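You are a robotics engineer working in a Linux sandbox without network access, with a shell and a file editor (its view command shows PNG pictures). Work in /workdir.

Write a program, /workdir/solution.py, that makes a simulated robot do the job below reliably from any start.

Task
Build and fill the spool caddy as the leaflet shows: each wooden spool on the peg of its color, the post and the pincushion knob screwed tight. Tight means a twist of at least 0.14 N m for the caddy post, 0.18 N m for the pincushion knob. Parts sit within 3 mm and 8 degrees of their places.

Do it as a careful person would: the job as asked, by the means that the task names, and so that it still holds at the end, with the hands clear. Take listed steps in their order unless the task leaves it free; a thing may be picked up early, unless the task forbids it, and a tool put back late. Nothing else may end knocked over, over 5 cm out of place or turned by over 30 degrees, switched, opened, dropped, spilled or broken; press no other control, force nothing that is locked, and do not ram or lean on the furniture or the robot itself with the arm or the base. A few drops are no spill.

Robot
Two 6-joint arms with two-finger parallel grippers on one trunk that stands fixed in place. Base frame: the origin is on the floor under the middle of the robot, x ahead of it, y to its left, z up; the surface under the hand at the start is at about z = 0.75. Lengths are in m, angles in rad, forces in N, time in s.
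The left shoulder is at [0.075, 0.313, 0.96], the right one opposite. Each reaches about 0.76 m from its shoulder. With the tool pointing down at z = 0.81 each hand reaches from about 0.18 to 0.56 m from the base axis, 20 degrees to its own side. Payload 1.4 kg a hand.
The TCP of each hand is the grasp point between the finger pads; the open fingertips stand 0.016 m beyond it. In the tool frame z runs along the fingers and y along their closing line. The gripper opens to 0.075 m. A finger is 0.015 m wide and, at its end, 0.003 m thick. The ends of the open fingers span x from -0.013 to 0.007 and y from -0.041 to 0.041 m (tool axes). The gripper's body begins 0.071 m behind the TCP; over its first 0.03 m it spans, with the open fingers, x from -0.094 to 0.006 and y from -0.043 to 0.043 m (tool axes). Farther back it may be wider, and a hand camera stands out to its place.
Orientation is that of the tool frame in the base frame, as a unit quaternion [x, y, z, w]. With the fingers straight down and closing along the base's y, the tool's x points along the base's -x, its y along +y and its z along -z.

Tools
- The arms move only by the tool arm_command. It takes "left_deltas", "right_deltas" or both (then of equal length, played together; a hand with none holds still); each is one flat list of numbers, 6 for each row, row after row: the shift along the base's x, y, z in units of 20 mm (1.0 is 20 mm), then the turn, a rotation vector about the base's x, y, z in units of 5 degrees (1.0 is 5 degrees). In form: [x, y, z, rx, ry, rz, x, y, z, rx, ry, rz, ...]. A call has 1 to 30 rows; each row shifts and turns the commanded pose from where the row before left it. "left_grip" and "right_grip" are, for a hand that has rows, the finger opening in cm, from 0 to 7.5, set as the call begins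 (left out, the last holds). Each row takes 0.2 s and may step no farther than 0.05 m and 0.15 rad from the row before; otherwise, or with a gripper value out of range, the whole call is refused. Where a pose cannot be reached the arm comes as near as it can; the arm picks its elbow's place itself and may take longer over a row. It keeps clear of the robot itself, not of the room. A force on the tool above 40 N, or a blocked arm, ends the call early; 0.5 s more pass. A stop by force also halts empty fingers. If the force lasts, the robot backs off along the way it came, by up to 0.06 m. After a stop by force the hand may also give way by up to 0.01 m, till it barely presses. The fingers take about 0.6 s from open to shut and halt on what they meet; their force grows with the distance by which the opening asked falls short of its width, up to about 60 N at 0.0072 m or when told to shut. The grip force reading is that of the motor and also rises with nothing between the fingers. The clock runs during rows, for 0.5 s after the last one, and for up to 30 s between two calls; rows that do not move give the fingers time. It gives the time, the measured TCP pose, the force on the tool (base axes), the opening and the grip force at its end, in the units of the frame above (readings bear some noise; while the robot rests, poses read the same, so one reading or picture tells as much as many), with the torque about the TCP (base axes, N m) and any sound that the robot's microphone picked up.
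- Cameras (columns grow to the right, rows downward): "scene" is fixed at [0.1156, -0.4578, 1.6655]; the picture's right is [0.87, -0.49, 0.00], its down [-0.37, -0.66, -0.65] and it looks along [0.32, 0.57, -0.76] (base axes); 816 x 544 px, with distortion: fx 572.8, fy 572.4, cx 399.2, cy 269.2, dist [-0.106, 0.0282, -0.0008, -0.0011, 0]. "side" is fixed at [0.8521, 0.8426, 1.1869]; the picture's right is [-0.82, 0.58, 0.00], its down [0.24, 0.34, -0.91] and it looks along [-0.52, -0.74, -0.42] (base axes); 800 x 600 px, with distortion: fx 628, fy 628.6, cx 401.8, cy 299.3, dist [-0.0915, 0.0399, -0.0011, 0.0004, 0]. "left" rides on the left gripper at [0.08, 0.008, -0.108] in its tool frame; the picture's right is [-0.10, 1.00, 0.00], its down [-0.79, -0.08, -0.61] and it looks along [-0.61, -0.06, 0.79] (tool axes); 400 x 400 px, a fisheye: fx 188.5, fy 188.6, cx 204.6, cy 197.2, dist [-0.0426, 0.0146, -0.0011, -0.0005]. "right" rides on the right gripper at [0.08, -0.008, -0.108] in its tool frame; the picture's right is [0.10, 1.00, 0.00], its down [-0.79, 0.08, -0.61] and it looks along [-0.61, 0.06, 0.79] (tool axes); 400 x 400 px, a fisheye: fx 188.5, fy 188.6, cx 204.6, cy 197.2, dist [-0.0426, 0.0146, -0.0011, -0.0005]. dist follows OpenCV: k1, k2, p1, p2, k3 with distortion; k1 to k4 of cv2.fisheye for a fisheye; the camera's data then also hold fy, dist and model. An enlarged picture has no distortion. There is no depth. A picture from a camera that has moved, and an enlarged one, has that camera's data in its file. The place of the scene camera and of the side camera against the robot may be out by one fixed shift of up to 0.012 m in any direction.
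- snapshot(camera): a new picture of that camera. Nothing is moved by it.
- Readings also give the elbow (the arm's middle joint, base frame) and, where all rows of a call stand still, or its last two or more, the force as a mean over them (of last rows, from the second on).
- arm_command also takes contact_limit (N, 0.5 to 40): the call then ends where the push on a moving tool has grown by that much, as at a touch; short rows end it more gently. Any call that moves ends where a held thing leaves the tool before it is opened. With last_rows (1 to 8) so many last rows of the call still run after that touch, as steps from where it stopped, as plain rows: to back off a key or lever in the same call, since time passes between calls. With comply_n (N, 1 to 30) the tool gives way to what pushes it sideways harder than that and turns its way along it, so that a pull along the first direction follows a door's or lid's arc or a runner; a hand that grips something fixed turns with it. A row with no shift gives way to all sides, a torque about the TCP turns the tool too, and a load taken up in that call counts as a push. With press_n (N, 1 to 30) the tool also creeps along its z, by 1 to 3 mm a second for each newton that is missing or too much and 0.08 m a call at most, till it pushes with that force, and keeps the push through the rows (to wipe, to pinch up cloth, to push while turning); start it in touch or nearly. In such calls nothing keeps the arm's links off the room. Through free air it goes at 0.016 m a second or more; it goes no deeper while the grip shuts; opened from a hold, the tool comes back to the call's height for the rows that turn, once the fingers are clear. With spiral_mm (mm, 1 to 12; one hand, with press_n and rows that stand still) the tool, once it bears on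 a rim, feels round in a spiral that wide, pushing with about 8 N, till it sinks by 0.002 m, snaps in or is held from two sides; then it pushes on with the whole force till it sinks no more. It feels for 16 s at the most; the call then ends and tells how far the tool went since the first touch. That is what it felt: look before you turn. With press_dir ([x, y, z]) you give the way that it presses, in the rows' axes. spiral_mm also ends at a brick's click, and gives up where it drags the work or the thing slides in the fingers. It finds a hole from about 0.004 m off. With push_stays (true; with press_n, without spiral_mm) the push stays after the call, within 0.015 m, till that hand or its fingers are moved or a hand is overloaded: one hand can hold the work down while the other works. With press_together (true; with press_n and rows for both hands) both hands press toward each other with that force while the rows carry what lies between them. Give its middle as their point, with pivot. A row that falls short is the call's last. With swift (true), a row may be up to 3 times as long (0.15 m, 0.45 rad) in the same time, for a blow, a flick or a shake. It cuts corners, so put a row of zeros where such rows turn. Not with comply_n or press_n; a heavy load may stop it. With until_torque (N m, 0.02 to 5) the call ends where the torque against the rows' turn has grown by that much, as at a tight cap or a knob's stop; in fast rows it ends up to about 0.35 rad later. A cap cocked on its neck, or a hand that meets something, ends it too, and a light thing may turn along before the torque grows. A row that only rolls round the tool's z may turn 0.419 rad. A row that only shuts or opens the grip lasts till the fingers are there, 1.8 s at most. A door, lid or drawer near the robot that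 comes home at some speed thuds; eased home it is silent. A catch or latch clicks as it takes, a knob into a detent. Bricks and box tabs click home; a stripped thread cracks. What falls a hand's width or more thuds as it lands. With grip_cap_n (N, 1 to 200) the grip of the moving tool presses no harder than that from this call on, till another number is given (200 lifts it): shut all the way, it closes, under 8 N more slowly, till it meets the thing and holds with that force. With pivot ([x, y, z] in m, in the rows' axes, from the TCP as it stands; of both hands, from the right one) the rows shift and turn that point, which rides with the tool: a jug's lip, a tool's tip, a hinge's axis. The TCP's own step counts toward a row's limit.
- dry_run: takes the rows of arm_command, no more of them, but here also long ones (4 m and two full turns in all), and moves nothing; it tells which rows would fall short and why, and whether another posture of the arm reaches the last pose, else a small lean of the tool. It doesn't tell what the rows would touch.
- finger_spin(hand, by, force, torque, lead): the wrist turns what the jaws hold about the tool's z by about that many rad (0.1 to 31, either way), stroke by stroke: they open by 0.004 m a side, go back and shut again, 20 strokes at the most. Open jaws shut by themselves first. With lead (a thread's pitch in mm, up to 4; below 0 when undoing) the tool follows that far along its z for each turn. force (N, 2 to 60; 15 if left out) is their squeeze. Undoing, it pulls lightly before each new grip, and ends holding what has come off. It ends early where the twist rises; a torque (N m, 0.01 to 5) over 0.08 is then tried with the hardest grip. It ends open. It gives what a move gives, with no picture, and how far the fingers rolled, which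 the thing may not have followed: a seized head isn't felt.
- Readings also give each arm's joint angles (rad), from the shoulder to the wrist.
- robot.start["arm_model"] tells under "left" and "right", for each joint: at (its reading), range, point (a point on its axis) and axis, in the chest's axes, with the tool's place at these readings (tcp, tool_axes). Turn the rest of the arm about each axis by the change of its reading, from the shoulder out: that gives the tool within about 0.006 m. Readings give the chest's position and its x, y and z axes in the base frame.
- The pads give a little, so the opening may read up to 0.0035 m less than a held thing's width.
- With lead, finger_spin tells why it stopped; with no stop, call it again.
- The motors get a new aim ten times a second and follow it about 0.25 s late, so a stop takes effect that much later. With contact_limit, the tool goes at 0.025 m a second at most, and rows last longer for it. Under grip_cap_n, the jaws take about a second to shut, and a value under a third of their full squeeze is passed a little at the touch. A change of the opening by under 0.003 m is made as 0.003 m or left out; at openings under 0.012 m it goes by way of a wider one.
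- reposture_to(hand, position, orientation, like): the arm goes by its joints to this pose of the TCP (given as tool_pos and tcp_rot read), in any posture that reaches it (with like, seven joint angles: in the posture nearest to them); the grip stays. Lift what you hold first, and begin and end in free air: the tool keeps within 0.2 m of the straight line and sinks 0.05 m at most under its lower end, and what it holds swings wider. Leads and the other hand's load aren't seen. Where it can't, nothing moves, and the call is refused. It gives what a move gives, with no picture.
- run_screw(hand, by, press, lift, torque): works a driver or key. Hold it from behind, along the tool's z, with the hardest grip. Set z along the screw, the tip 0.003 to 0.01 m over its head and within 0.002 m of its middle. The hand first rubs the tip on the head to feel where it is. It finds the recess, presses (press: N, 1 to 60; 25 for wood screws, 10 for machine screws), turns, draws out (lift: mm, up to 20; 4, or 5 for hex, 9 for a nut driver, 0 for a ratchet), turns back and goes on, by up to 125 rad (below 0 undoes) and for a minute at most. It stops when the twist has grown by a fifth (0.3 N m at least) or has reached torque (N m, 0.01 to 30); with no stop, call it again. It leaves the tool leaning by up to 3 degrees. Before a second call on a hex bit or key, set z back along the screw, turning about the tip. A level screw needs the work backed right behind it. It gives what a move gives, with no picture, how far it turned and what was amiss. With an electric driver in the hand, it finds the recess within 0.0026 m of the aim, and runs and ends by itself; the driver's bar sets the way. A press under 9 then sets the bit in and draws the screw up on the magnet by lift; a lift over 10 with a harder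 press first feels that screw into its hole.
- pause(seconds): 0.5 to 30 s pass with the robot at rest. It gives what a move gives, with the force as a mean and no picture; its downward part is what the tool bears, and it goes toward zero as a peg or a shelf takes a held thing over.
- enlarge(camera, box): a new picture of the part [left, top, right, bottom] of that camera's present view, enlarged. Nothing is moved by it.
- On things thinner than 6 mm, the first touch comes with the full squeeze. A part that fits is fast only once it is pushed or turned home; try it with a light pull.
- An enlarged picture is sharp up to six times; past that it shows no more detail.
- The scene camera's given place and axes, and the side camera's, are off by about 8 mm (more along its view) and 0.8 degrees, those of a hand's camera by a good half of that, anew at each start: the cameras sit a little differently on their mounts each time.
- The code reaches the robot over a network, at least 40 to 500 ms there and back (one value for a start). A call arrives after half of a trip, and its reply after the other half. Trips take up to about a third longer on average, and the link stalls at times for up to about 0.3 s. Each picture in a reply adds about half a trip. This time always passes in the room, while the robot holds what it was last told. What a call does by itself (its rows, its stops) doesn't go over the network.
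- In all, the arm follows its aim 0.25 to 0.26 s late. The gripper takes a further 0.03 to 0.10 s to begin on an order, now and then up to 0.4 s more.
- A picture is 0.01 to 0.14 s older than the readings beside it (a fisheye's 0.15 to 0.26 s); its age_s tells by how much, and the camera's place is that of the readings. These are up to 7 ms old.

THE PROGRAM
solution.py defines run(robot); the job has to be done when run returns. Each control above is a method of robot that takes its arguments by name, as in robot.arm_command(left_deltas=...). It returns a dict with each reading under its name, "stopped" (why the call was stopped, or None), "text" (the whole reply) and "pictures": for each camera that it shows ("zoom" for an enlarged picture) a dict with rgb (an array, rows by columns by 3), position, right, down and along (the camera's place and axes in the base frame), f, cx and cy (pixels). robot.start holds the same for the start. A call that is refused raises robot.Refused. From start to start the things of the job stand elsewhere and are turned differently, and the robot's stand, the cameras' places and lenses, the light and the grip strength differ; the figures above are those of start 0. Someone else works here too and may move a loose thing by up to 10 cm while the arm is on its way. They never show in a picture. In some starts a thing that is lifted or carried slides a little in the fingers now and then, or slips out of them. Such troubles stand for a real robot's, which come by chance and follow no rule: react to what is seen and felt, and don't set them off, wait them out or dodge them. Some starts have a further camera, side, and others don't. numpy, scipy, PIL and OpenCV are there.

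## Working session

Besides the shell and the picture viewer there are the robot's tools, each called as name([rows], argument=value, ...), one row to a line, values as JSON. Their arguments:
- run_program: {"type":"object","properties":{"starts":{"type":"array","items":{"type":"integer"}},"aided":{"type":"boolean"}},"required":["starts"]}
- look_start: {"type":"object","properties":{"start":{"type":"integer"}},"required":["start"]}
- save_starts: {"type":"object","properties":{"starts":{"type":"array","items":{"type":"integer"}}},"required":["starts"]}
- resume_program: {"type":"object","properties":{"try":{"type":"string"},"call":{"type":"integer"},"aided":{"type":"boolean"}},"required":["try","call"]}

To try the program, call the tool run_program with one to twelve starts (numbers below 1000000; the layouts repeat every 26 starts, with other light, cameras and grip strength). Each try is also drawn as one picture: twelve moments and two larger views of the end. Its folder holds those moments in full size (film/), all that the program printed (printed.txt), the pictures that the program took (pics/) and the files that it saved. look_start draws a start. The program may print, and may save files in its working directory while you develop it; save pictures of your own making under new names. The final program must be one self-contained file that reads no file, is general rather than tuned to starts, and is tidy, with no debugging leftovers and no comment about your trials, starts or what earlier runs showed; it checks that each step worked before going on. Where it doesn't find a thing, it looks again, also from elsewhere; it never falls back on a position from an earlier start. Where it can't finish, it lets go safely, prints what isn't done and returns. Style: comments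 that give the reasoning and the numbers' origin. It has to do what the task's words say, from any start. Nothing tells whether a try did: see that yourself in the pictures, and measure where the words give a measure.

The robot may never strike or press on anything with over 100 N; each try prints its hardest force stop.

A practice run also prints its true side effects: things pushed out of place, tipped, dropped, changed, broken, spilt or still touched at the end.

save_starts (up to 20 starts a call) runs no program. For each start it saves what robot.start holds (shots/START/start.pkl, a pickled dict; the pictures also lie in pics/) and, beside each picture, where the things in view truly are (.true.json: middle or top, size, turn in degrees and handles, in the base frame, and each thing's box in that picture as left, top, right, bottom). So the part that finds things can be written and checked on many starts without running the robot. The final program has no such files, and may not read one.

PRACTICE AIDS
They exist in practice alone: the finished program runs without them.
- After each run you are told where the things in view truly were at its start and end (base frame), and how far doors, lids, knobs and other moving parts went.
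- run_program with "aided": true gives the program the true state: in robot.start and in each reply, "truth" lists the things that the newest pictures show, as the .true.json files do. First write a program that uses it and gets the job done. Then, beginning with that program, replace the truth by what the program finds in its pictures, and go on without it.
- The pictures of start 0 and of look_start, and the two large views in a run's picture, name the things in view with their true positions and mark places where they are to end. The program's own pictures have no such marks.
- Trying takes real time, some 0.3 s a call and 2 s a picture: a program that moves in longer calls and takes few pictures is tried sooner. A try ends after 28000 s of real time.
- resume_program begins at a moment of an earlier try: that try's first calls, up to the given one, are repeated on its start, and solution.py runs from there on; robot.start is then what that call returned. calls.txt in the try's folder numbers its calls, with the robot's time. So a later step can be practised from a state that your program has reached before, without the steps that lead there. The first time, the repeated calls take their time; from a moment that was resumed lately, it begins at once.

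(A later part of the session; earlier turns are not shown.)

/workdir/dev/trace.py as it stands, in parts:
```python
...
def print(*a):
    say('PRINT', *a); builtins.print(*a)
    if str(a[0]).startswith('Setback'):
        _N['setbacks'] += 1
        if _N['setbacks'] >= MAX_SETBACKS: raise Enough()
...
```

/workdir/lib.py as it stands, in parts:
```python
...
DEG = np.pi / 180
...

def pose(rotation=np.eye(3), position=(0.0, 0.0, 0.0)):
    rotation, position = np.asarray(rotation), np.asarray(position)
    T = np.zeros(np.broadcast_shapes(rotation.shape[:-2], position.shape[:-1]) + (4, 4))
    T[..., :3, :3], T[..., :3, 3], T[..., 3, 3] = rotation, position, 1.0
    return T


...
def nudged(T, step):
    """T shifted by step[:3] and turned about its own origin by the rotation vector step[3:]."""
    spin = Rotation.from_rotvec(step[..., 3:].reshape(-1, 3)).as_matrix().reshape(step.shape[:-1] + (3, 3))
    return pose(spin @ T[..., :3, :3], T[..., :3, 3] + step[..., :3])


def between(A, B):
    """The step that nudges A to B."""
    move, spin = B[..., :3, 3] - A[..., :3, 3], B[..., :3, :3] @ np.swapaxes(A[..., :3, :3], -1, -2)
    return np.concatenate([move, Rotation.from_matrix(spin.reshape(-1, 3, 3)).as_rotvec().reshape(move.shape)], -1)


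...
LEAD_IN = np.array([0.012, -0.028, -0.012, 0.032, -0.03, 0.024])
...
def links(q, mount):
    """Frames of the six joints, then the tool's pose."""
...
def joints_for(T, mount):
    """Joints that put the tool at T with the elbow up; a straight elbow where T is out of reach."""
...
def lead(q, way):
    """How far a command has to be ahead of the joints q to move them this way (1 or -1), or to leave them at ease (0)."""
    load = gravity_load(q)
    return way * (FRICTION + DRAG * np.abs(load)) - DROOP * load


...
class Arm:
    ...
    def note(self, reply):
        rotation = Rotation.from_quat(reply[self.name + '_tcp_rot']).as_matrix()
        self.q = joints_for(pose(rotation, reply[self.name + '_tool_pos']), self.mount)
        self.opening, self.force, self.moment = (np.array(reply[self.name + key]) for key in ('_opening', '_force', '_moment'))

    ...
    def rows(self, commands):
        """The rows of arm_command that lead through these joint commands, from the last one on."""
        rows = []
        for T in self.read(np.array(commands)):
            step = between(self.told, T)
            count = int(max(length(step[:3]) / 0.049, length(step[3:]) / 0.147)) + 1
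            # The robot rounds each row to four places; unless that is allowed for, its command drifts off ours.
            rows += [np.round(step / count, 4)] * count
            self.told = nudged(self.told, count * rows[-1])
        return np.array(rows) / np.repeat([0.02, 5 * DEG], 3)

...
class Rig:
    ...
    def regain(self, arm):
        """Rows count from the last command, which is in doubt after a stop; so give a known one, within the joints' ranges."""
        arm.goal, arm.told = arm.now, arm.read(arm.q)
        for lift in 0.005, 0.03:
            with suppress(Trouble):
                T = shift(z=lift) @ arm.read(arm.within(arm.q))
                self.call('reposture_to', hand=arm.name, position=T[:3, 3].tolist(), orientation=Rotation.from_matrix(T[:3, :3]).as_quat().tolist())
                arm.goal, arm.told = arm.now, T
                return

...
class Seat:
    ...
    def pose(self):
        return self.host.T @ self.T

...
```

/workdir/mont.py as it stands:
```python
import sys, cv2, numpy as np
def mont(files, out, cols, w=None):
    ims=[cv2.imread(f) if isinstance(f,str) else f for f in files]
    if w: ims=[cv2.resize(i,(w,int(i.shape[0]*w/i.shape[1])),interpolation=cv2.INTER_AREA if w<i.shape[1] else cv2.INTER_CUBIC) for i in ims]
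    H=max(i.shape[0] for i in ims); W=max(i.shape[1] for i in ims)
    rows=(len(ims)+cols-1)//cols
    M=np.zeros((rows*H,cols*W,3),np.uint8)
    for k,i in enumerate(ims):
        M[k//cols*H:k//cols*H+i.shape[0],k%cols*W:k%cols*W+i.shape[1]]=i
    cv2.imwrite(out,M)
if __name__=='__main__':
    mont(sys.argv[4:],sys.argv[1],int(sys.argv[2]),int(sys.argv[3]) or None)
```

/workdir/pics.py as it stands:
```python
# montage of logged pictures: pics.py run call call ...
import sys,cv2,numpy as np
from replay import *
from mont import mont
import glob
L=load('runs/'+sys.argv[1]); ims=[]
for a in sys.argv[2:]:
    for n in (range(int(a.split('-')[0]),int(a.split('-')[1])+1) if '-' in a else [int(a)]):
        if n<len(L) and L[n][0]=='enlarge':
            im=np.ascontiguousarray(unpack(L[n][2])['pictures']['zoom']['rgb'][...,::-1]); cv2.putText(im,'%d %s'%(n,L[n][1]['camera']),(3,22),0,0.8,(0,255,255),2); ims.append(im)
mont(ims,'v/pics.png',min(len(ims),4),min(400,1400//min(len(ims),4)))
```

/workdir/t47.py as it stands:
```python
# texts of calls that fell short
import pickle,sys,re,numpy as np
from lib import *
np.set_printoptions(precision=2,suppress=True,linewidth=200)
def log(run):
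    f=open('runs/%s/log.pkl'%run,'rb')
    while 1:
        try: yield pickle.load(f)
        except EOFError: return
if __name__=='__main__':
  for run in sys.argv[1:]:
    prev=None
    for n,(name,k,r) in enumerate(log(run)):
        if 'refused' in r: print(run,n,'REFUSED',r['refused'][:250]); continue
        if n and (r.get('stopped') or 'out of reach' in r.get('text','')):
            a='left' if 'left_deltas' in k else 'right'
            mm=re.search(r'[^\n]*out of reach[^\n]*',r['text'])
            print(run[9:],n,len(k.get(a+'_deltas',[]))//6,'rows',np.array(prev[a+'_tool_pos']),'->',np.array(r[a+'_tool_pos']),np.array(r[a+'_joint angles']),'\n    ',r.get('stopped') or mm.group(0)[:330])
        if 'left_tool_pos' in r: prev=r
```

```bash
cd /workdir; ./sy 033 64 695 935 150 | grep -v "stroke\|down err"; echo; ./sy 033 10 465 500 170; echo; ./sy 033 41 700 765 150
```

```text
[699 1204] inspect [-0.46 0.43 -0.01] lean [-0.09 -0.14 0.] +++ sup
[699 1204] plan bobbin [713 -13 760] t90 NONE
[699 1204] PRINT Setback: no hand can get at the bobbin.
[703 1210] tier yaw rel -0.9 [66.0, -115.0] abs 65.8
[705 1210] plan bobbin [713 -13 760] t90 right cost 10.27 stage [0.25 0.16] t90 pitch 58 open 30 q [0.42 1.43 -0.95 0.1 -0.06 0.05]
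[708 1259] hover [-0.28 1.89 -0.01] [713 -11 760] t90 ok sunk 1.0
[712 1267] held [0.94 0.08 1.2] swing 0.8 open 10.8/2.6 sup 0.69
[714 1274] held [-0.07 0.01 0.05] swing 0.1 open 10.8/2.6 sup 0.64
[717 1280] plan bobbin [240 160 760] t90 left cost 2.94 spin 45 pitch -40 open 35 q [-0.26 0.89 0.27 1.05 -0.44 -0.47]
[727 1312] plan bobbin [240 160 760] t90 left cost 2.75 seat pitch -40 open 35 q [-0.26 0.89 0.27 1.05 -0.44 -0.47]
[729 1320] hover [2.25 1.81 0.01] [242 162 760] t90 ok sunk -0.5
[733 1326] held [1.06 0.13 -0.86] swing 1.7 open 19.4/11.6 sup 0.81
[735 1332] held [0.02 0.02 -0.06] swing 0.2 open 19.4/11.6 sup 0.75
[738 1332] gauge [-6.02 -1.84 29.04] lean [-0.08 -0.41 0.] +++ sup 0.79
[740 1337] aim 235:1.5@3 23:0.2@2 b [0.45 8.78] s [-0.42 1.25]
[742 1337] gauge [-1.49 -0.4 16.05] lean [2.94 -1.11 0.] ++ sup 0.77
[749 1348] aim 56:1.5@3 56:2.1@3 36:0.7@8 2:1.2@1 26:2.6@0 3:1.4@4 3:0.1@7 b [-1.1 12.] s [-1.33 -1.09]
[750 1350] enter OK 2:0.2@-7
[757 1354] inspect [0.21 -0.24 -0.1] lean [0.16 -0.32 0.] ++++ sup
[757 1354] plan thimble [539 122 760] t0 left cost 3.67 spin 45 pitch -10 open 33 q [-0.49 1.15 -0.65 1.08 0.11 1.61]
[766 1380] plan thimble [539 122 760] t0 left cost 3.56 seat pitch -10 open 33 q [-0.49 1.15 -0.65 1.08 0.11 1.61]
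[769 1394] hover [0.4 0.73 0.] [539 123 760] t0 ok sunk 0.0
[773 1403] held [-0.94 -0.08 0.72] swing 1.1 open 15.6/7.2 sup 0.79
[775 1406] held [-0.08 -0.02 0.24] swing 0.2 open 15.6/7.2 sup 0.73
[777 1406] gauge [4.38 0.82 28.61] lean [1.09 -0.8 0.] ++ sup 0.82
[783 1416] aim 235:2.2@7 256:1.9@3 56:2.2@-3 235:1.2@4 6:1.7@-2 23:0.5@6 b [3.84 9.36] s [1.59 0.47]
[785 1416] gauge [0.54 1.07 20.16] lean [0.36 1.2 0.] ++ sup 0.84
[789 1422] aim 235:2.8@17 3:0.5@15 2:1.7@18 3:0.6@17 b [8.39 1.72] s [1.15 4.99]
[792 1426] gauge [-0.24 -1.34 1.78] lean [0.93 2.33 0.] + sup 0.42
[793 1428] aim 2:2.2@2 2:2.0@2 23:0.2@17 b [9.91 -0.92] s [0.25 6.]
[797 1432] gauge [-0.51 1.91 0.74] lean [1.5 3.21 0.] ++ sup 0.48
[802 1440] aim 2:1.2@1 2:1.1@1 23:3.1@12 3:0.5@14 2:1.5@18 3:3.1@9 23:0.8@16 b [11.77 -8.75] s [-0.84 6.]
[805 1443] gauge [-2.5 7.12 17.54] lean [3.66 -2.47 0.] + sup 0.68
[812 1454] aim 2:3.5@18 2:4.1@17 235:2.6@18 235:2.5@18 235:1.7@14 256:1.8@15 235:1.0@14 26:3.0@18 23:1.3@17 b [9.97 -12.] s [0.22 1.72]
[815 1458] gauge [6.93 1.74 4.2] lean [-4.77 -24.98 0.] + sup 0.62
[821 1461] inspect [-1. 4.06 1.98] lean [-0.55 -2.61 0.] ++++ sup
[821 1461] PRINT Setback: the thimble does not sit right.
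[825 1469] tier yaw rel -1.5 [-26.0, 153.0] abs -26.8
[826 1469] plan thimble [540 265 869] t3 left cost 5.55 stage [0.48 0.16] t0 pitch 15 open 33 q [-0.06 0.85 -0.57 1.16 -0.28 0.98]
[828 1509] hover [0. 0. 0.] [540 265 869] t3 ok sunk 0.0
[832 1516] held [0.49 -0.16 1.31] swing 1.4 open 15.6/7.2 sup 1.00
[834 1521] held [0. -0.02 0.14] swing 0.2 open 15.6/7.2 sup 1.00
[837 1527] plan thimble [480 160 760] t0 left cost 3.71 seat pitch -5 open 33 q [-0.41 1.05 -0.48 1.07 -0. 0.82]
[839 1537] hover [-1.32 0.28 0.] [479 160 760] t0 ok sunk -0.1
[843 1543] held [-0.1 -0.28 -0.35] swing 2.0 open 16.1/7.2 sup 0.95
[845 1547] held [0.32 0.06 -0.57] swing 0.5 open 16.1/7.2 sup 0.94
[847 1547] gauge [4.46 -1.51 25.32] lean [0.17 -0.46 0.] ++ sup 0.96
[854 1558] aim 235:0.7@5 16:2.4@5 3:0.7@-1 2:3.2@2 23:1.5@0 23:0.3@1 2:2.9@3 b [11.59 -12.] s [1.72 0.79]
[856 1558] gauge [1.69 4.03 16.23] lean [2.88 1.25 0.] ++ sup 0.75
[863 1569] aim 235:0.8@1 26:3.4@5 23:0.5@-0 2:3.5@3 23:2.2@1 23:0.7@1 2:4.1@1 b [12. -12.] s [0.22 -4.]
[865 1569] gauge [0.76 3.89 14.47] lean [6.53 0.73 0.] ++ sup 0.88
[868 1572] gauge [4.72 1.46 21.] lean [2.61 -0.9 0.] ++ sup 0.92
[875 1582] aim 25:1.9@5 3:0.6@-2 2:3.4@5 23:1.1@2 23:2.4@2 23:2.4@1 23:0.6@1 b [12. -12.] s [0.71 -4.]
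[877 1582] gauge [-0.57 1.51 15.88] lean [5.67 -0.07 0.] ++ sup 0.89
[880 1585] gauge [5.4 2.57 19.76] lean [2.22 -0.11 0.] ++ sup 0.88
[886 1594] aim 256:2.6@5 35:1.4@-0 23:1.4@2 23:0.9@3 6:3.2@3 23:0.4@2 b [12. -12.] s [0.96 -4.]
[888 1594] gauge [-0.47 1.35 16.88] lean [4.15 1.34 0.] ++ sup 0.88
[895 1605] aim 6:2.7@18 23:2.0@16 23:0.8@17 6:2.4@16 23:1.8@15 23:1.2@17 23:0.7@16 b [12. -12.] s [0.49 -4.]
[899 1608] gauge [3.83 1.15 2.26] lean [0.61 -19.2 0.] ++ sup 0.67
[906 1620] aim 2:4.4@2 2:4.1@2 25:2.2@12 256:1.7@18 3:1.6@15 23:3.2@16 23:2.2@18 23:2.2@18 235:2.0@18 b [10.64 -12.] s [1.3 -4.]
[909 1623] gauge [-2.75 11.74 12.08] lean [8.81 -2.42 0.] + sup 0.53
[916 1634] aim 2:9.1@12 2:9.5@12 235:4.7@18 23:1.8@17 23:1.0@16 23:1.5@17 23:1.4@16 23:3.0@18 23:2.6@18 b [8.42 -11.22] s [2.61 -3.54]
[920 1638] gauge [0.16 9.03 18.] lean [12.02 -4.13 0.] ++ sup 0.81
[927 1649] aim 2:4.6@18 2:5.4@18 123:3.6@20 123:1.8@17 23:1.9@18 23:1.6@19 3:0.5@16 2:3.2@20 23:2.1@18 b [7.88 -11.62] s [2.93 -3.77]
[931 1653] gauge [1.04 6.09 17.65] lean [13.7 -3.87 0.] ++ sup 0.83

[469 765] hover [10.54 1.11 0.] [768 -161 772] t0 REPLAN sunk 0.8
[469 765] plan knob [768 -161 772] t0 NONE
[469 765] PRINT Setback: no hand can get at the pincushion knob.
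[473 774] tier yaw rel 0.3 [135.0, -45.0] abs 135.5
[478 774] plan knob [757 -162 772] t0 right cost 7.28 stage [0.44 -0.] t0 pitch 62 open 60 q [0.2 1.38 -0.87 0.07 -0.05 -0.05]
[482 814] hover [6.38 0.33 0.] [763 -162 772] t0 REPLAN sunk 1.4
[482 814] plan knob [763 -162 772] t0 right cost 10.02 stage [0.4 0.04] t0 pitch 60 open 60 q [0.19 1.41 -0.96 0.16 -0.04 -0.05]
[485 842] hover [4.53 0.83 0.] [768 -161 772] t0 REPLAN sunk 1.2
[485 842] plan knob [768 -161 772] t0 right cost 11.34 seat pitch 62 open 60 q [0.19 1.42 -0.95 0.11 -0.04 -0.05]
[488 848] hover [-0.5 0.13 0.] [767 -161 772] t0 ok sunk 1.1
[489 853] down err [-0.65 0.1 -0.31] F [-2.9 0.1 3.3]
[492 857] held [2.26 0.85 1.03] swing 3.3 open 40.6/36.9 sup 0.49
[494 865] held [-0.38 0.34 0.37] swing 1.3 open 40.6/36.9 sup 0.58
[496 865] gauge [0.46 1.08 26.39] lean [0.2 -0.89 0.] ++ sup 0.65
[497 868] aim 236:0.3@5 b [0.36 -0.03] s [0.21 0.02]
[500 874] enter OK 2:0.4@-4 W:0.9@-6

[704 1316] stroke 94 0.00 caddy 91.8 off [-3.44 1.23] drift [-12.18 3.57] [-35.0, -74.0, 146.0, -62.0]
[705 1322] plan thimble [363 -227 760] t0 right cost 1.91 seat pitch 45 open 33 q [0.01 0.27 1.15 -0.47 0.57 -0.67]
[708 1335] hover [1.12 -0.92 0.] [364 -228 760] t0 ok sunk -0.3
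[709 1338] down err [0.66 0.93 0.35] F [0. 2.1 5.1]
[712 1341] held [-0.12 0.4 -0.14] swing 1.6 open 15.4/7.2 sup 0.90
[714 1346] held [0.12 -0.02 -0.14] swing 0.1 open 15.4/7.2 sup 0.95
[715 1346] gauge [-5.39 1.07 28.4] lean [0.56 -0.14 0.] + sup 0.69
[719 1353] aim 235:1.7@3 236:1.1@-2 23:0.8@3 6:0.4@3 b [-1.85 6.56] s [3.9 -4.]
[720 1353] gauge [-0.7 -0.61 17.03] lean [1.31 -0.19 0.] + sup 0.89
[721 1355] aim 236:0.2@18 b [-1.4 5.65] s [4.16 -3.47]
[724 1358] gauge [0.04 0.64 1.07] lean [2.97 0.64 0.] + sup 0.81
[729 1361] inspect [2.62 -0.15 -0.04] lean [0.07 -0.7 0.] +++ sup
[729 1361] PRINT Setback: the thimble does not sit right.
[733 1370] tier yaw rel 0.6 [-35.0, 146.0] abs -34.7
[734 1370] plan thimble [520 80 867] t1 right cost 3.01 seat pitch 50 open 33 q [0.56 0.92 -0.55 0.58 0.72 -0.78]
[737 1390] hover [0.98 -0.6 0.56] [521 80 867] t0 ok sunk 0.0
[738 1393] down err [-0.48 -0.94 -1.56] F [-2.8 -0.3 1.9]
[741 1396] held [0.05 0.06 0.76] swing 0.2 open 15.0/6.2 sup 0.71
[743 1399] held [0.31 -0.06 -0.32] swing 0.9 open 15.0/6.2 sup 0.83
[744 1399] gauge [-8.5 -1.32 26.79] lean [0.11 1.34 0.] + sup 0.91
[746 1403] aim 235:1.4@3 6:0.1@3 b [-1.1 3.86] s [4.34 -2.4]
[747 1403] gauge [-1. -0.5 15.57] lean [0.81 0.36 0.] + sup 0.91
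[753 1411] aim 236:2.0@20 236:2.1@20 3:1.2@13 23:1.1@16 3:1.0@16 3:0.1@19 b [-4.17 4.65] s [5.32 -2.87]
[756 1415] gauge [-0.84 -0.25 0.81] lean [1.93 1.77 0.] + sup 0.86
[761 1418] inspect [-1.08 0.46 1.22] lean [0.17 -0.47 0.] +++ sup
[765 1434] down err [-0.24 -1.6 0.66] F [0.8 0.2 3.8]
```

```bash
cd /workdir; python3 t72.py $(ls runs | grep '^033'); python3 - <<'E'
import pickle,numpy as np
np.set_printoptions(precision=1,suppress=True,linewidth=200)
J=pickle.load(open('jogs.pkl','rb'))
from t47 import log
L=list(log('033_start64'))
for r,a,n,way,req,got,goal,load,k in J:
    if r=='033_start64' and (736<n<812 or 846<n<864): print(n,way.astype(int),'got',got*1e3,'F',L[n][2][a+'_force'],'q',np.round(goal,2).tolist() if n in(738,777,785,847) else '')
E
python3 pics.py 033_start64 775 783 790 795 803 813 907 929
```

```text
1209
738 [ 0  1 -1  0  1  0] got [  0.26  54.64 -24.03  -0.04  34.44   1.99] F [0.0, 1.0, -1.1] q [-0.3, 0.47, 0.17, 0.57, 0.74, -1.0]
739 [ 0 -1  1  0  0  0] got [-0.24 -0.87  1.16  5.87  0.28  0.21] F [-1.3, 2.0, -1.0] q 
742 [ 0  0  0  0  1 -1] got [  0.02  -0.86   1.36   6.92   8.55 -47.97] F [-3.2, 2.8, -0.9] q 
743 [ 0  0  0  0  1 -1] got [  0.14   2.35  -3.28  14.52  10.35 -40.42] F [-4.8, 3.5, -1.3] q 
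744 [ 0  0 -1  0  0 -1] got [ -0.7   -0.11 -20.45  16.42   0.18 -19.48] F [-3.6, 3.0, -0.2] q 
745 [0 1 0 0 0 0] got [ 0.04 16.67  1.02  7.82  1.29  1.48] F [-2.7, 2.2, -1.9] q 
746 [ 0 -1  0  0  0 -1] got [  0.37  -0.53  -2.4   12.99  -1.58 -20.65] F [0.2, 0.4, -0.3] q 
747 [ 0  0 -1  0  0  0] got [ -0.73  -0.41 -14.94  12.45  -0.11   0.45] F [-3.3, 1.7, -0.4] q 
748 [ 0  0 -1  0  0  0] got [  1.16  -0.37 -11.37   7.1   -0.71   2.94] F [-1.5, 1.3, 0.6] q 
749 [0 1 0 0 0 0] got [-1.03 36.79 -2.95  3.41  2.47 -4.21] F [-1.7, 1.0, 0.1] q 
777 [ 0  1 -1  0  1  0] got [  1.    15.3    5.71 -12.    16.16  12.11] F [4.1, -1.0, 1.5] q [-0.24, 0.84, -0.54, 1.29, 0.15, 1.64]
778 [0 1 0 0 1 1] got [  0.43  -0.8   20.02 -11.02   3.45  27.11] F [4.0, 0.0, 0.9] q 
779 [0 0 0 0 1 1] got [ -0.46  -1.17  24.59 -13.1    3.54  36.05] F [8.0, -1.8, 1.4] q 
780 [ 0 -1 -1  0  1  0] got [  0.55 -22.72  10.55 -11.84   5.52   1.27] F [5.7, -1.2, 1.3] q 
781 [0 0 0 0 0 1] got [  1.29   0.03  24.79 -14.86   0.7   35.  ] F [8.7, -2.9, 1.8] q 
782 [ 0 -1 -1  0  0  0] got [  0.34 -17.52   1.77  -5.88  -0.73   3.71] F [5.4, -0.4, 2.2] q 
785 [ 0  1 -1  0  1  0] got [-1.53 10.92  3.94 -6.03  8.18  0.62] F [-1.0, -0.6, 0.5] q [-0.23, 0.8, -0.45, 1.22, 0.17, 1.74]
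786 [ 0  0 -1  0  0  0] got [ -0.61   0.26   4.54 -14.88  -1.05   1.89] F [8.4, -3.0, 1.2] q 
787 [ 0 -1  0  0  0  0] got [  0.67 -21.12  24.79 -16.51  -1.16   0.03] F [1.7, -1.3, 0.4] q 
788 [ 0  0 -1  0  0  0] got [  0.24   0.4    3.09 -10.86  -1.19   2.49] F [6.3, -1.2, 2.3] q 
789 [0 1 0 0 0 0] got [ -1.1   25.65  19.72 -15.54   3.35   2.07] F [-2.0, -0.7, 1.2] q 
790 [0 1 0 0 0 0] got [ 0.79 -0.98  1.   -1.61 -1.39  0.91] F [4.9, -1.8, 3.3] q 
792 [ 0 -1 -1  0  0  0] got [ -1.12 -38.19   4.93 -12.18   1.25   1.54] F [4.1, -0.9, 1.0] q 
793 [0 1 0 0 0 0] got [  0.95  29.74  12.16 -13.65   2.03   1.43] F [-1.9, 0.7, 1.6] q 
794 [0 1 0 0 0 0] got [ 0.52 -1.29  1.56 -1.82 -1.4   0.63] F [5.7, -1.9, 2.7] q 
797 [ 0 -1  1  0  0  0] got [ -0.44 -46.71  34.33 -13.42   0.58   3.4 ] F [-1.0, -0.2, -0.9] q 
798 [ 0  0 -1  0  0  0] got [ -1.26   0.37  -4.64 -11.2    1.79   0.1 ] F [4.4, -1.2, 1.0] q 
799 [ 0 -1  0  0  0  0] got [  0.35 -14.14  11.35 -14.43  -2.35   0.59] F [4.6, -1.2, 1.6] q 
800 [0 0 1 0 0 0] got [  1.41   0.81  33.07 -12.91   0.58   3.57] F [-0.7, -0.6, -0.9] q 
801 [ 0 -1 -1  0  0  0] got [  1.22 -16.51   0.9  -16.17   0.53   4.48] F [1.8, -0.5, -0.5] q 
802 [0 1 0 0 0 0] got [ 0.11  7.45 -3.16 -5.93  1.21  3.1 ] F [-2.6, 0.0, 4.2] q 
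803 [0 1 0 0 0 0] got [-1.88 -0.47  3.43 -4.19  7.25  0.31] F [-1.1, -0.2, 5.3] q 
805 [ 0 -1  1  0 -1  0] got [ -1.39 -13.31  18.11 -10.72  -2.81   3.44] F [-1.5, -0.2, -0.6] q 
806 [ 0 -1  1  0 -1  0] got [-0.04 -3.95  6.83 -6.96 -1.35 -1.46] F [3.6, -1.3, 1.6] q 
807 [ 0 -1  1  0 -1  0] got [  1.26  -8.07  23.4  -10.18 -17.29   2.61] F [1.9, -1.4, 0.1] q 
808 [ 0 -1  0  0  1  1] got [ 0.14 -2.39  1.54 -5.49  8.32 27.33] F [4.5, -1.9, 0.3] q 
809 [ 0 -1  1  0  1  0] got [ -1.85  -8.97  22.74 -13.92   8.63   2.1 ] F [0.1, 0.6, -0.4] q 
810 [ 0 -1  0  0  0  1] got [  0.71  -7.31  -2.15 -10.18  -2.08  30.19] F [6.7, -2.6, 0.9] q 
811 [ 0 -1  1  0  0  0] got [  0.82  -8.39  20.83 -12.76  -0.36   3.59] F [3.4, -1.2, 0.0] q 
847 [ 0  1 -1  0  1  0] got [  0.41  16.58   2.01 -17.32  31.2    0.54] F [-7.0, 1.7, -2.1] q [-0.2, 0.89, -0.66, 1.35, 0.06, 1.5]
848 [-1  0  0  0  0 -1] got [-2.66  1.52 -3.27 -6.51  1.16 -2.41] F [7.9, -0.9, 1.1] q 
849 [0 0 1 0 0 0] got [ 0.72  3.12 19.78 -8.92 -1.9   0.3 ] F [2.4, 0.1, -0.6] q 
850 [ 0 -1  0  0  0  0] got [  0.58 -18.46  16.65 -23.84   0.63   0.01] F [8.7, -1.9, 1.7] q 
851 [ 0 -1  1  0  0  0] got [ -0.6  -14.91  34.61 -22.47   0.39  -0.51] F [4.5, -0.7, 0.3] q 
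852 [ 0 -1  1  0  0  0] got [ -0.31 -13.38  19.6  -11.82   0.76  -0.13] F [2.9, -0.5, 0.3] q 
853 [ 0 -1  0  0  0  0] got [  0.42  -3.97   2.1  -12.56  -0.94   0.82] F [7.7, -2.0, 2.4] q 
856 [ 0 -1  1  0  1  0] got [  0.29 -15.99  36.43 -19.71   5.59   0.42] F [1.6, -0.6, 0.1] q 
857 [ 0 -1  0  0  0 -1] got [ -0.43 -10.95   7.88 -19.39   0.65 -10.99] F [8.0, -1.3, 2.7] q 
858 [ 0 -1  1  0  0  0] got [  0.43  -8.41  32.65 -17.06   0.4    0.21] F [3.6, -0.5, 0.0] q 
859 [ 0 -1  0  0  0  0] got [ -0.93  -8.01   3.13 -15.08  -0.01  -0.28] F [7.1, -1.3, 1.5] q 
860 [ 0 -1  1  0  0  0] got [  0.49 -10.26  24.4  -16.97   0.34   0.6 ] F [7.5, -1.0, 1.5] q 
861 [ 0 -1  1  0  0  0] got [  0.17 -12.66  24.34 -16.11  -0.72  -1.05] F [3.2, -0.8, 0.5] q 
862 [ 0 -1  0  0  0  0] got [ -0.07  -0.95   2.63 -16.08  -0.85   0.35] F [8.4, -1.2, 0.7] q 
```

View /workdir/v/pics.png

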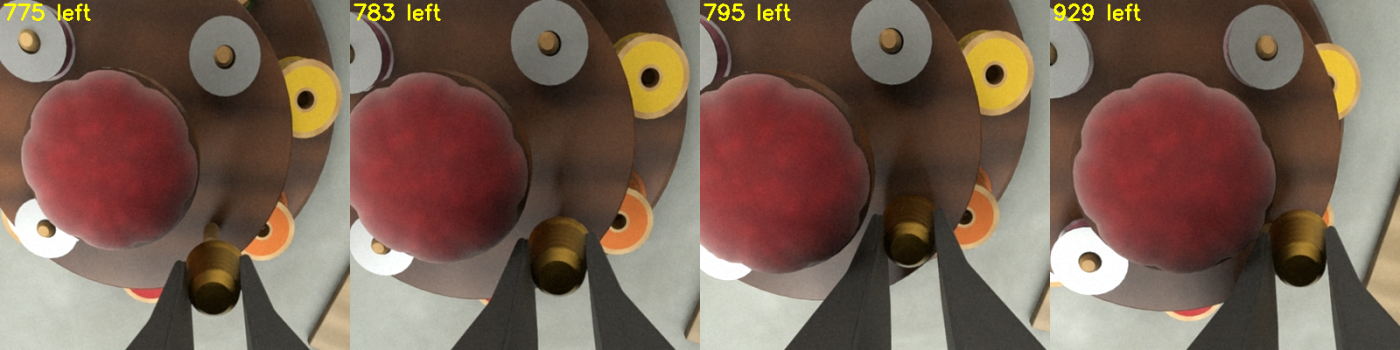

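```bash
cd /workdir; cat > t75.py <<'E'
# residual reading - (command - lead) after lead-in arrivals
from t47 import *
np.set_printoptions(precision=0,suppress=True,linewidth=200)
U=np.repeat([0.02,5*DEG],3); out=[]
mount={'left':np.array([0.06,0.3,0.96]),'right':np.array([0.06,-0.3,0.96])}
for run in sys.argv[1:]:
    told={}; q={}
    for n,(name,k,r) in enumerate(log(run)):
        if 'refused' in r: continue
        if 'left_tool_pos' in r:
            for a in mount: q[a]=joints_for(pose(Rotation.from_quat(r[a+'_tcp_rot']).as_matrix(),r[a+'_tool_pos']),mount[a])
        if name=='reposture_to': told[k['hand']]=pose(Rotation.from_quat(k['orientation']).as_matrix(),k['position'])
        if name=='arm_command':
            a='left' if 'left_deltas' in k else 'right'
            rows=np.array(k[a+'_deltas']).reshape(-1,6)*U; Ts=[]
            for row in rows: told[a]=nudged(told[a],row); Ts.append(told[a])
            qs=joints_for(np.array(Ts),mount[a])
            if len(rows)>6 and np.abs(rows[-2:]).max()<2e-4 and np.abs((qs[-3]-qs[-4])+LEAD_IN/3).max()<0.002:
                res=q[a]-(qs[-1]-lead(qs[-1],-np.sign(LEAD_IN)))
                out.append((run,a,n,q[a],res))
pickle.dump(out,open('arr.pkl','wb'))
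E
python3 t75.py $(ls runs | grep '^033\|^030'); python3 - <<'E'
import pickle,numpy as np
np.set_printoptions(precision=1,suppress=True,linewidth=200)
A=pickle.load(open('arr.pkl','rb'))
for run,arm in(('033_start64','left'),):
    for r,a,n,q,res in A:
        if r==run and a==arm and n>150 and (n%3==0 or n>700): print(n,(res*1e3).round(0),np.round(q,2).tolist())
E
```

```text
252 [-3.  1. -4.  7.  2.  2.] [-0.17, 0.41, 0.42, 0.07, 0.04, -0.09]
285 [-0. -1. -2.  4.  2. -4.] [-0.08, 0.23, 0.69, -0.03, -0.04, -0.02]
312 [-1.  2. -3.  2.  2. -3.] [-0.16, 0.18, 1.11, -0.27, 0.36, -0.55]
342 [-2.  1. -5.  3.  4. -1.] [0.6, 0.58, 0.47, -0.15, 0.13, -0.19]
381 [-2.  1. -0.  5.  3. -0.] [0.1, 0.79, -0.33, 0.8, 0.02, -0.19]
411 [-0.  3. -4.  2.  3. -2.] [0.02, 0.82, -0.35, 0.7, -0.07, 0.05]
417 [-2. -4.  2.  3.  4. -4.] [0.03, 0.83, -0.35, 0.69, -0.1, 0.04]
495 [-3. -1.  0. -5.  4. -4.] [-0.45, 0.37, 0.59, -0.08, 0.01, -0.07]
498 [-5.  1. -0. -3. 10. -3.] [-0.46, 0.5, 0.64, -0.25, 0.02, -0.07]
648 [-8.  4. -6.  7. 20. -3.] [-0.15, 0.11, 0.68, -0.06, 0.29, -0.26]
675 [-6. -2. -3.  6. 18. -1.] [-0.31, 1.28, -0.79, 0.26, -0.07, 0.04]
718 [ -6.  16. -27.  29.  11. -11.] [-0.1, 0.63, -0.42, 1.17, 0.43, -1.09]
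720 [ -2.   8. -14.  17.   2.  -6.] [-0.1, 0.63, -0.25, 0.99, 0.42, -1.08]
727 [-6. -1. -6.  3. 12. -4.] [-0.26, 0.76, 0.27, 1.17, -0.43, -0.48]
729 [-5.  0. -9. 14.  1.  6.] [-0.25, 0.89, 0.25, 1.07, -0.44, -0.47]
733 [ -5.   8. -17.  22.  11. -15.] [-0.3, 0.42, 0.17, 0.57, 0.71, -1.01]
757 [ -4.  14. -26.  25.  11.  -6.] [-0.09, 0.62, -0.42, 1.16, 0.43, -1.07]
759 [ -3.  15. -26.  25.   6.  -6.] [-0.09, 0.64, -0.26, 0.99, 0.42, -1.07]
767 [  1. -22.  36. -25.  -3.   1.] [-0.49, 1.07, -0.68, 1.18, 0.11, 1.61]
769 [ -0. -16.  31. -21.   0.   1.] [-0.49, 1.13, -0.62, 1.06, 0.11, 1.61]
773 [  1. -19.  33. -26.  -2.   2.] [-0.23, 0.8, -0.53, 1.29, 0.13, 1.63]
826 [ -1. -26.  42. -31.   8.  -0.] [-0.06, 0.84, -0.74, 1.32, -0.26, 0.98]
828 [ -2. -15.  25. -20.   8.  -6.] [-0.06, 0.83, -0.55, 1.14, -0.27, 0.98]
832 [ -3.   3. -11.  13.   8.  -6.] [-0.32, 0.76, -0.1, 0.73, 0.07, -0.47]
834 [ -3.   3. -12.  20.   5.  -0.] [-0.32, 0.82, -0.06, 0.64, 0.07, -0.47]
837 [ -5. -15.  21. -20.   8.   0.] [-0.42, 0.97, -0.52, 1.18, 0.01, 0.82]
839 [ -3. -14.  25. -23.   9.  -2.] [-0.42, 1.03, -0.44, 1.04, 0.01, 0.82]
843 [  0. -15.  36. -22.  -0.   4.] [-0.2, 0.85, -0.63, 1.34, 0.03, 1.5]
865 [ -1. -19.  34. -24.   2.  -0.] [-0.2, 0.78, -0.48, 1.22, 0.02, 1.61]
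877 [  0. -18.  35. -28.  -3.   1.] [-0.2, 0.75, -0.43, 1.19, 0.03, 1.72]
938 [ -3.  10. -19.  18.   7.  -4.] [-0.08, 0.56, -0.32, 1.03, 0.37, -0.87]
940 [ -6.  16. -24.  24.  13.  -4.] [-0.08, 0.59, -0.17, 0.87, 0.38, -0.87]
```

```bash
cd /workdir; cat > t76.py <<'E'
import pickle,sys
from lib import *
np.set_printoptions(precision=0,suppress=True,linewidth=220)
A=pickle.load(open('arr.pkl','rb')); m=np.zeros(3)
for run in sorted({x[0] for x in A}):
    if run[:3]!=sys.argv[1]: continue
    for arm in 'left','right':
        rows=[]
        for r,a,n,q,res in A:
            if r==run and a==arm:
                T,T0=links(q,m)[-1],links(q-res,m)[-1]; d=between(T0,T); rows.append((n,*(T[:3,:3].T@d[3:]*1e3),*(d[:3]*1e3)))
        rows=np.array(rows)
        print(run[9:],arm[0],' | '.join('%d: %s'%(c[:,0].mean(),' '.join('%.0f'%v for v in np.median(c[:,1:4],0))) for c in np.array_split(rows,7) if len(c)),' pos',np.median(rows[-8:,4:],0))
E
python3 t76.py 033; python3 t76.py 030 | grep '^58'
```

```text
10 l 25: -0 -4 1 | 142: 2 1 3 | 256: 1 4 8 | 327: -2 3 7 | 385: -1 5 6 | 455: 0 6 6 | 692: 4 5 5  pos [ 1. -0.  1.]
10 r 39: 1 0 -5 | 46: 1 -3 -5 | 200: 1 -1 -1 | 628: 1 -3 -1 | 698: -1 1 -2 | 714: -0 -2 -1 | 728: -2 -2 0  pos [-0.  1.  1.]
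28 l 21: 2 -2 -0 | 128: 5 -3 -0 | 251: 3 1 2 | 308: 2 0 1 | 374: 4 0 1 | 433: 4 0 -0 | 675: 2 -1 -1  pos [ 1. -1.  1.]
28 r 38: 3 -0 1 | 45: 2 -5 -1 | 323: 4 -2 -0 | 553: 2 -4 -1 | 616: 5 -7 -2 | 656: -1 -6 2 | 687: 5 -2 -2  pos [2. 0. 2.]
29 l 34: 1 1 -3 | 131: -0 1 -3 | 222: -2 7 -4 | 281: -5 2 -2 | 337: -3 3 -6 | 449: -3 6 -1 | 692: -14 11 0  pos [-1.  0. -1.]
29 r 39: -2 2 4 | 50: 5 -4 0 | 409: 1 -1 -0 | 436: 1 -1 0 | 608: 6 -7 1 | 636: 7 -5 1 | 698: 4 -6 -1  pos [ 2. -0.  1.]
31 l 20: 1 -2 -1 | 98: 5 -3 -2 | 223: -0 -3 -4 | 275: 2 -3 -5 | 341: 0 -4 -4 | 500: -1 -1 -0 | 642: -1 -2 -2  pos [-0. -1.  1.]
31 r 39: 0 -2 -1 | 50: -3 -1 0 | 110: -3 1 -0 | 376: 2 -5 -1 | 430: 2 -4 -1 | 571: 1 -3 0 | 652: -6 -4 2  pos [1. 0. 1.]
34 l 32: -0 -1 1 | 159: -2 2 1 | 261: -3 -1 1 | 339: -3 -2 2 | 411: -2 -2 1 | 581: -1 0 4 | 687: -1 1 5  pos [ 0. -1.  0.]
34 r 38: 3 -2 -3 | 43: 2 -3 -6 | 48: -3 -1 -6 | 316: -3 -1 -2 | 581: 0 0 -2 | 701: -1 -0 -2 | 706: -1 -5 -4  pos [0. 0. 0.]
35 l 23: -3 -2 -4 | 125: 1 -1 -2 | 215: -2 -4 -1 | 287: -3 -2 -0 | 355: -3 -1 -1 | 445: -1 -2 -2 | 641: -3 2 1  pos [ 0. -0.  0.]
35 r 37: -4 4 -2 | 44: 3 -4 0 | 315: -0 3 2 | 549: -1 -2 2 | 626: 2 -1 0 | 659: 3 3 1 | 674: -1 4 -0  pos [-1.  0. -0.]
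40 l 25: -1 -5 1 | 147: -2 -5 -3 | 252: 3 -1 -4 | 330: 0 -4 -0 | 464: -1 -3 -1 | 545: -0 -5 -1 | 633: -1 -1 2  pos [1. 0. 1.]
40 r 43: 1 -3 -2 | 159: 4 -2 -4 | 579: 3 -7 -0 | 790: 5 -5 -1 | 833: 3 -4 2 | 876: 4 1 1 | 918: 3 -0 2  pos [ 1. -0.  1.]
41 l 28: 1 0 -3 | 73: 5 1 -3 | 192: 1 1 -5 | 267: 2 3 -5 | 331: 2 1 -5 | 402: 0 3 -6 | 707: 4 1 -0  pos [-0. -1.  1.]
41 r 55: 0 -1 -4 | 149: -5 -3 -3 | 422: -2 -3 -4 | 568: -3 -3 -5 | 643: -2 -3 -3 | 692: -0 -2 -6 | 731: -3 5 -1  pos [0. 1. 0.]
64 l 64: 1 0 -3 | 208: 1 3 -2 | 337: -2 2 -2 | 435: -3 1 -2 | 593: -8 -0 0 | 756: -12 -1 1 | 863: -11 0 2  pos [-1. -0.  0.]
64 r 38: -3 -2 -1 | 43: -1 -1 -3 | 48: -0 -0 -4 | 53: -4 -4 -2 | 56: -6 -7 -2 | 712: -0 -1 -1 | 714: 4 -2 -4  pos [-0.  1.  1.]
84 l 22: -2 1 -3 | 115: -3 -1 -1 | 264: -2 -7 1 | 333: -2 -6 2 | 415: 3 -5 1 | 547: 2 -9 -1 | 838: 4 -4 -1  pos [-0. -0.  0.]
84 r 40: 1 -2 -2 | 192: -3 -2 2 | 644: -1 -4 -0 | 735: 3 -3 -4 | 836: 1 1 -2 | 885: -1 -3 -3 | 919: 4 -3 -3  pos [ 1. -0.  1.]
85 l 21: 1 -2 1 | 107: 2 1 -2 | 226: -5 -0 2 | 289: -5 -2 1 | 352: -4 -4 3 | 482: -7 1 1 | 674: -10 13 -2  pos [1. 0. 1.]
85 r 37: -2 0 -0 | 44: 2 1 -1 | 179: 1 -3 3 | 444: 1 3 -2 | 590: -1 -2 1 | 658: 3 -4 0 | 694: 6 -9 -3  pos [0. 1. 2.]
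91 l 23: 1 -1 -3 | 195: 2 -0 -4 | 316: -5 -2 -3 | 392: -4 -2 -2 | 491: -5 -4 -1 | 630: -8 -5 -0 | 802: -7 -10 -2  pos [-1. -1.  0.]
91 r 39: 2 3 3 | 46: 1 -4 2 | 192: 1 0 -4 | 502: -1 -1 -1 | 671: 1 -2 -3 | 757: 2 -2 -4 | 782: 2 -5 -4  pos [1. 0. 1.]
58 l 80: -1 -0 -2 | 394: 0 -4 -2 | 591: -4 1 -1 | 707: -5 2 1 | 951: -11 11 8 | 1065: -10 12 9 | 1172: -11 14 8  pos [ 0. -0.  1.]
58 r 40: 2 -0 -3 | 137: -1 1 -3 | 494: -0 2 0 | 778: -5 -1 -1 | 862: -1 -1 -4 | 1077: -1 -2 -2 | 1233: -1 0 -4  pos [ 0. -1.  1.]
```

```bash
cd /workdir; grep -h "plan .* seat " runs/033*/say.txt runs/030*/say.txt | sed 's/  */ /g; s/\[ /[/g' | awk '{k=$4; if(k~/green|yellow|orange|red|white|purple|blue/)k="spool"; for(i=1;i<=NF;i++){ if($i=="cost")c=$(i+1); if($i=="pitch")p=$(i+1); if($i~/^t[0-9]+$/&&t=="")t=substr($i,2)}; s=(t+0>15)?"lying":"up"; t=""; a[k" "s]=a[k" "s]" "sprintf("%.1f",c) (s=="up"&&p<25?"("p")":"")} END{for(k in a) print k":"a[k]}' | python3 -c "
import sys
for l in sys.stdin:
    k,v=l.split(':'); v=sorted(v.split(),key=lambda s:float(s.split('(')[0])); print(k,len(v),'median',v[len(v)//2],' '.join(v[-22:]))"
python3 - <<'E'
from t47 import *
for run in ('033_start64','030_start38','030_start58'):
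    prev=None
    for n,(name,k,r) in enumerate(log(run)):
        if name=='reposture_to' and 'refused' not in r: print(run,n,r['clock']-prev['clock'],np.array(r[k['hand']+'_joint angles'])-prev[k['hand']+'_joint angles'],r['text'][:150].replace('\n',' '))
        if 'left_tool_pos' in r: prev=r
E
python3 pics.py 033_start84 454-460 502-504 516 517
```

```text
thimble up 25 median 1.6 1.0 1.1 1.1 1.1 1.1 1.2 1.2 1.3 1.3 1.6 1.6 1.7 1.9 2.1 2.4 2.6 3.0 3.3(-10) 3.6(-10) 3.7(-5) 3.8 3.9
tier up 25 median 0.3 0.1 0.2 0.2 0.2 0.2 0.2 0.2 0.2 0.3 0.3 0.3 0.3 0.3 0.3 0.3 0.3 0.3 0.3 0.4 0.5 0.5 0.5
thimble lying 2 median 3.1 1.2 3.1
bobbin lying 5 median 2.8 2.6 2.8 2.8 2.8 3.2
spool lying 29 median 1.9 1.2 1.3 1.4 1.5 1.6 1.8 1.8 1.9 1.9 2.1 2.4 2.6 2.8 2.8 2.9 3.3 3.5 3.6 3.6 3.7 3.8 16.4
bobbin up 71 median 1.9 2.3 2.3 2.4 2.4 2.4 2.4 2.5 2.5 2.6 2.7 2.7 2.9 3.0 3.0 3.0 3.1 3.8 3.8 3.9 4.8 5.5 6.1
post lying 24 median 2.6 0.6 0.6 0.7 0.9 1.2 1.3 1.8 2.3 2.4 2.6 2.6 2.7 2.7 2.7 2.7 2.7 2.8 3.0 3.1 3.7 3.8 3.8
spool up 150 median 0.1 0.4 0.4 0.5 0.5 0.5(20) 0.5 0.5 0.6 0.6 0.7 1.0 1.0 1.2 1.2 1.5 1.6 1.6 1.8 1.8 1.8 2.4 2.4
knob up 26 median 0.1 0.1 0.1 0.1 0.1 0.1 0.1 0.1 0.1 0.1 0.1 0.2 0.4 0.4 0.5 0.7 0.9 1.0 1.0 10.1 10.3 10.4 11.3
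post up 2 median 0.2 0.1 0.2
033_start64 1 0.9 [ 0.   -0.    0.   -0.    0.01  0.    0.  ] clock: 0.9 left_tool_pos: [0.1573, 0.536, 0.9679] left_tcp_rot: [-0.004, 1.0, -0.002, -0.007] left_force: [-1.9, -2.6, -4.2] left_moment: [0.03, -0.04
033_start64 2 0.7999999999999999 [0.   0.   0.   0.   0.01 0.   0.  ] clock: 1.7 left_tool_pos: [0.157, 0.5355, 0.9681] left_tcp_rot: [-0.004, 1.0, -0.003, -0.008] left_force: [-0.9, -3.5, -3.4] left_moment: [0.03, -0.1,
030_start38 1 1.1 [ 0.   -0.    0.    0.    0.01  0.    0.  ] clock: 1.1 left_tool_pos: [0.2687, 0.3483, 0.9696] left_tcp_rot: [0.008, 1.0, 0.005, -0.002] left_force: [-3.4, -0.7, -3.4] left_moment: [0.03, -0.07,
030_start38 2 1.2999999999999998 [0. 0. 0. 0. 0. 0. 0.] clock: 2.4 left_tool_pos: [0.2683, 0.3482, 0.9698] left_tcp_rot: [0.008, 1.0, 0.004, -0.003] left_force: [-2.4, 0.2, -4.0] left_moment: [0.01, -0.08, 
030_start38 666 1.199999999999818 [ 0. -0.  0.  0.  0.  0.  0.] clock: 1376.6 left_tool_pos: [0.2966, 0.4911, 0.8182] left_tcp_rot: [-0.306, 0.906, 0.077, 0.281] left_force: [1.8, 0.7, -4.7] left_moment: [0.13, -0.
030_start58 1 1.0 [ 0.    0.    0.   -0.    0.01  0.    0.  ] clock: 1.0 left_tool_pos: [0.234, 0.4967, 0.9998] left_tcp_rot: [-0.004, 1.0, 0.0, -0.004] left_force: [-2.4, -2.6, -5.1] left_moment: [0.06, -0.07, 0
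030_start58 2 0.8999999999999999 [ 0.    0.    0.   -0.    0.01  0.    0.  ] clock: 1.9 left_tool_pos: [0.2339, 0.4965, 1.0001] left_tcp_rot: [-0.004, 1.0, 0.0, -0.005] left_force: [-2.8, -2.8, -4.4] left_moment: [0.02, -0.05, 
```

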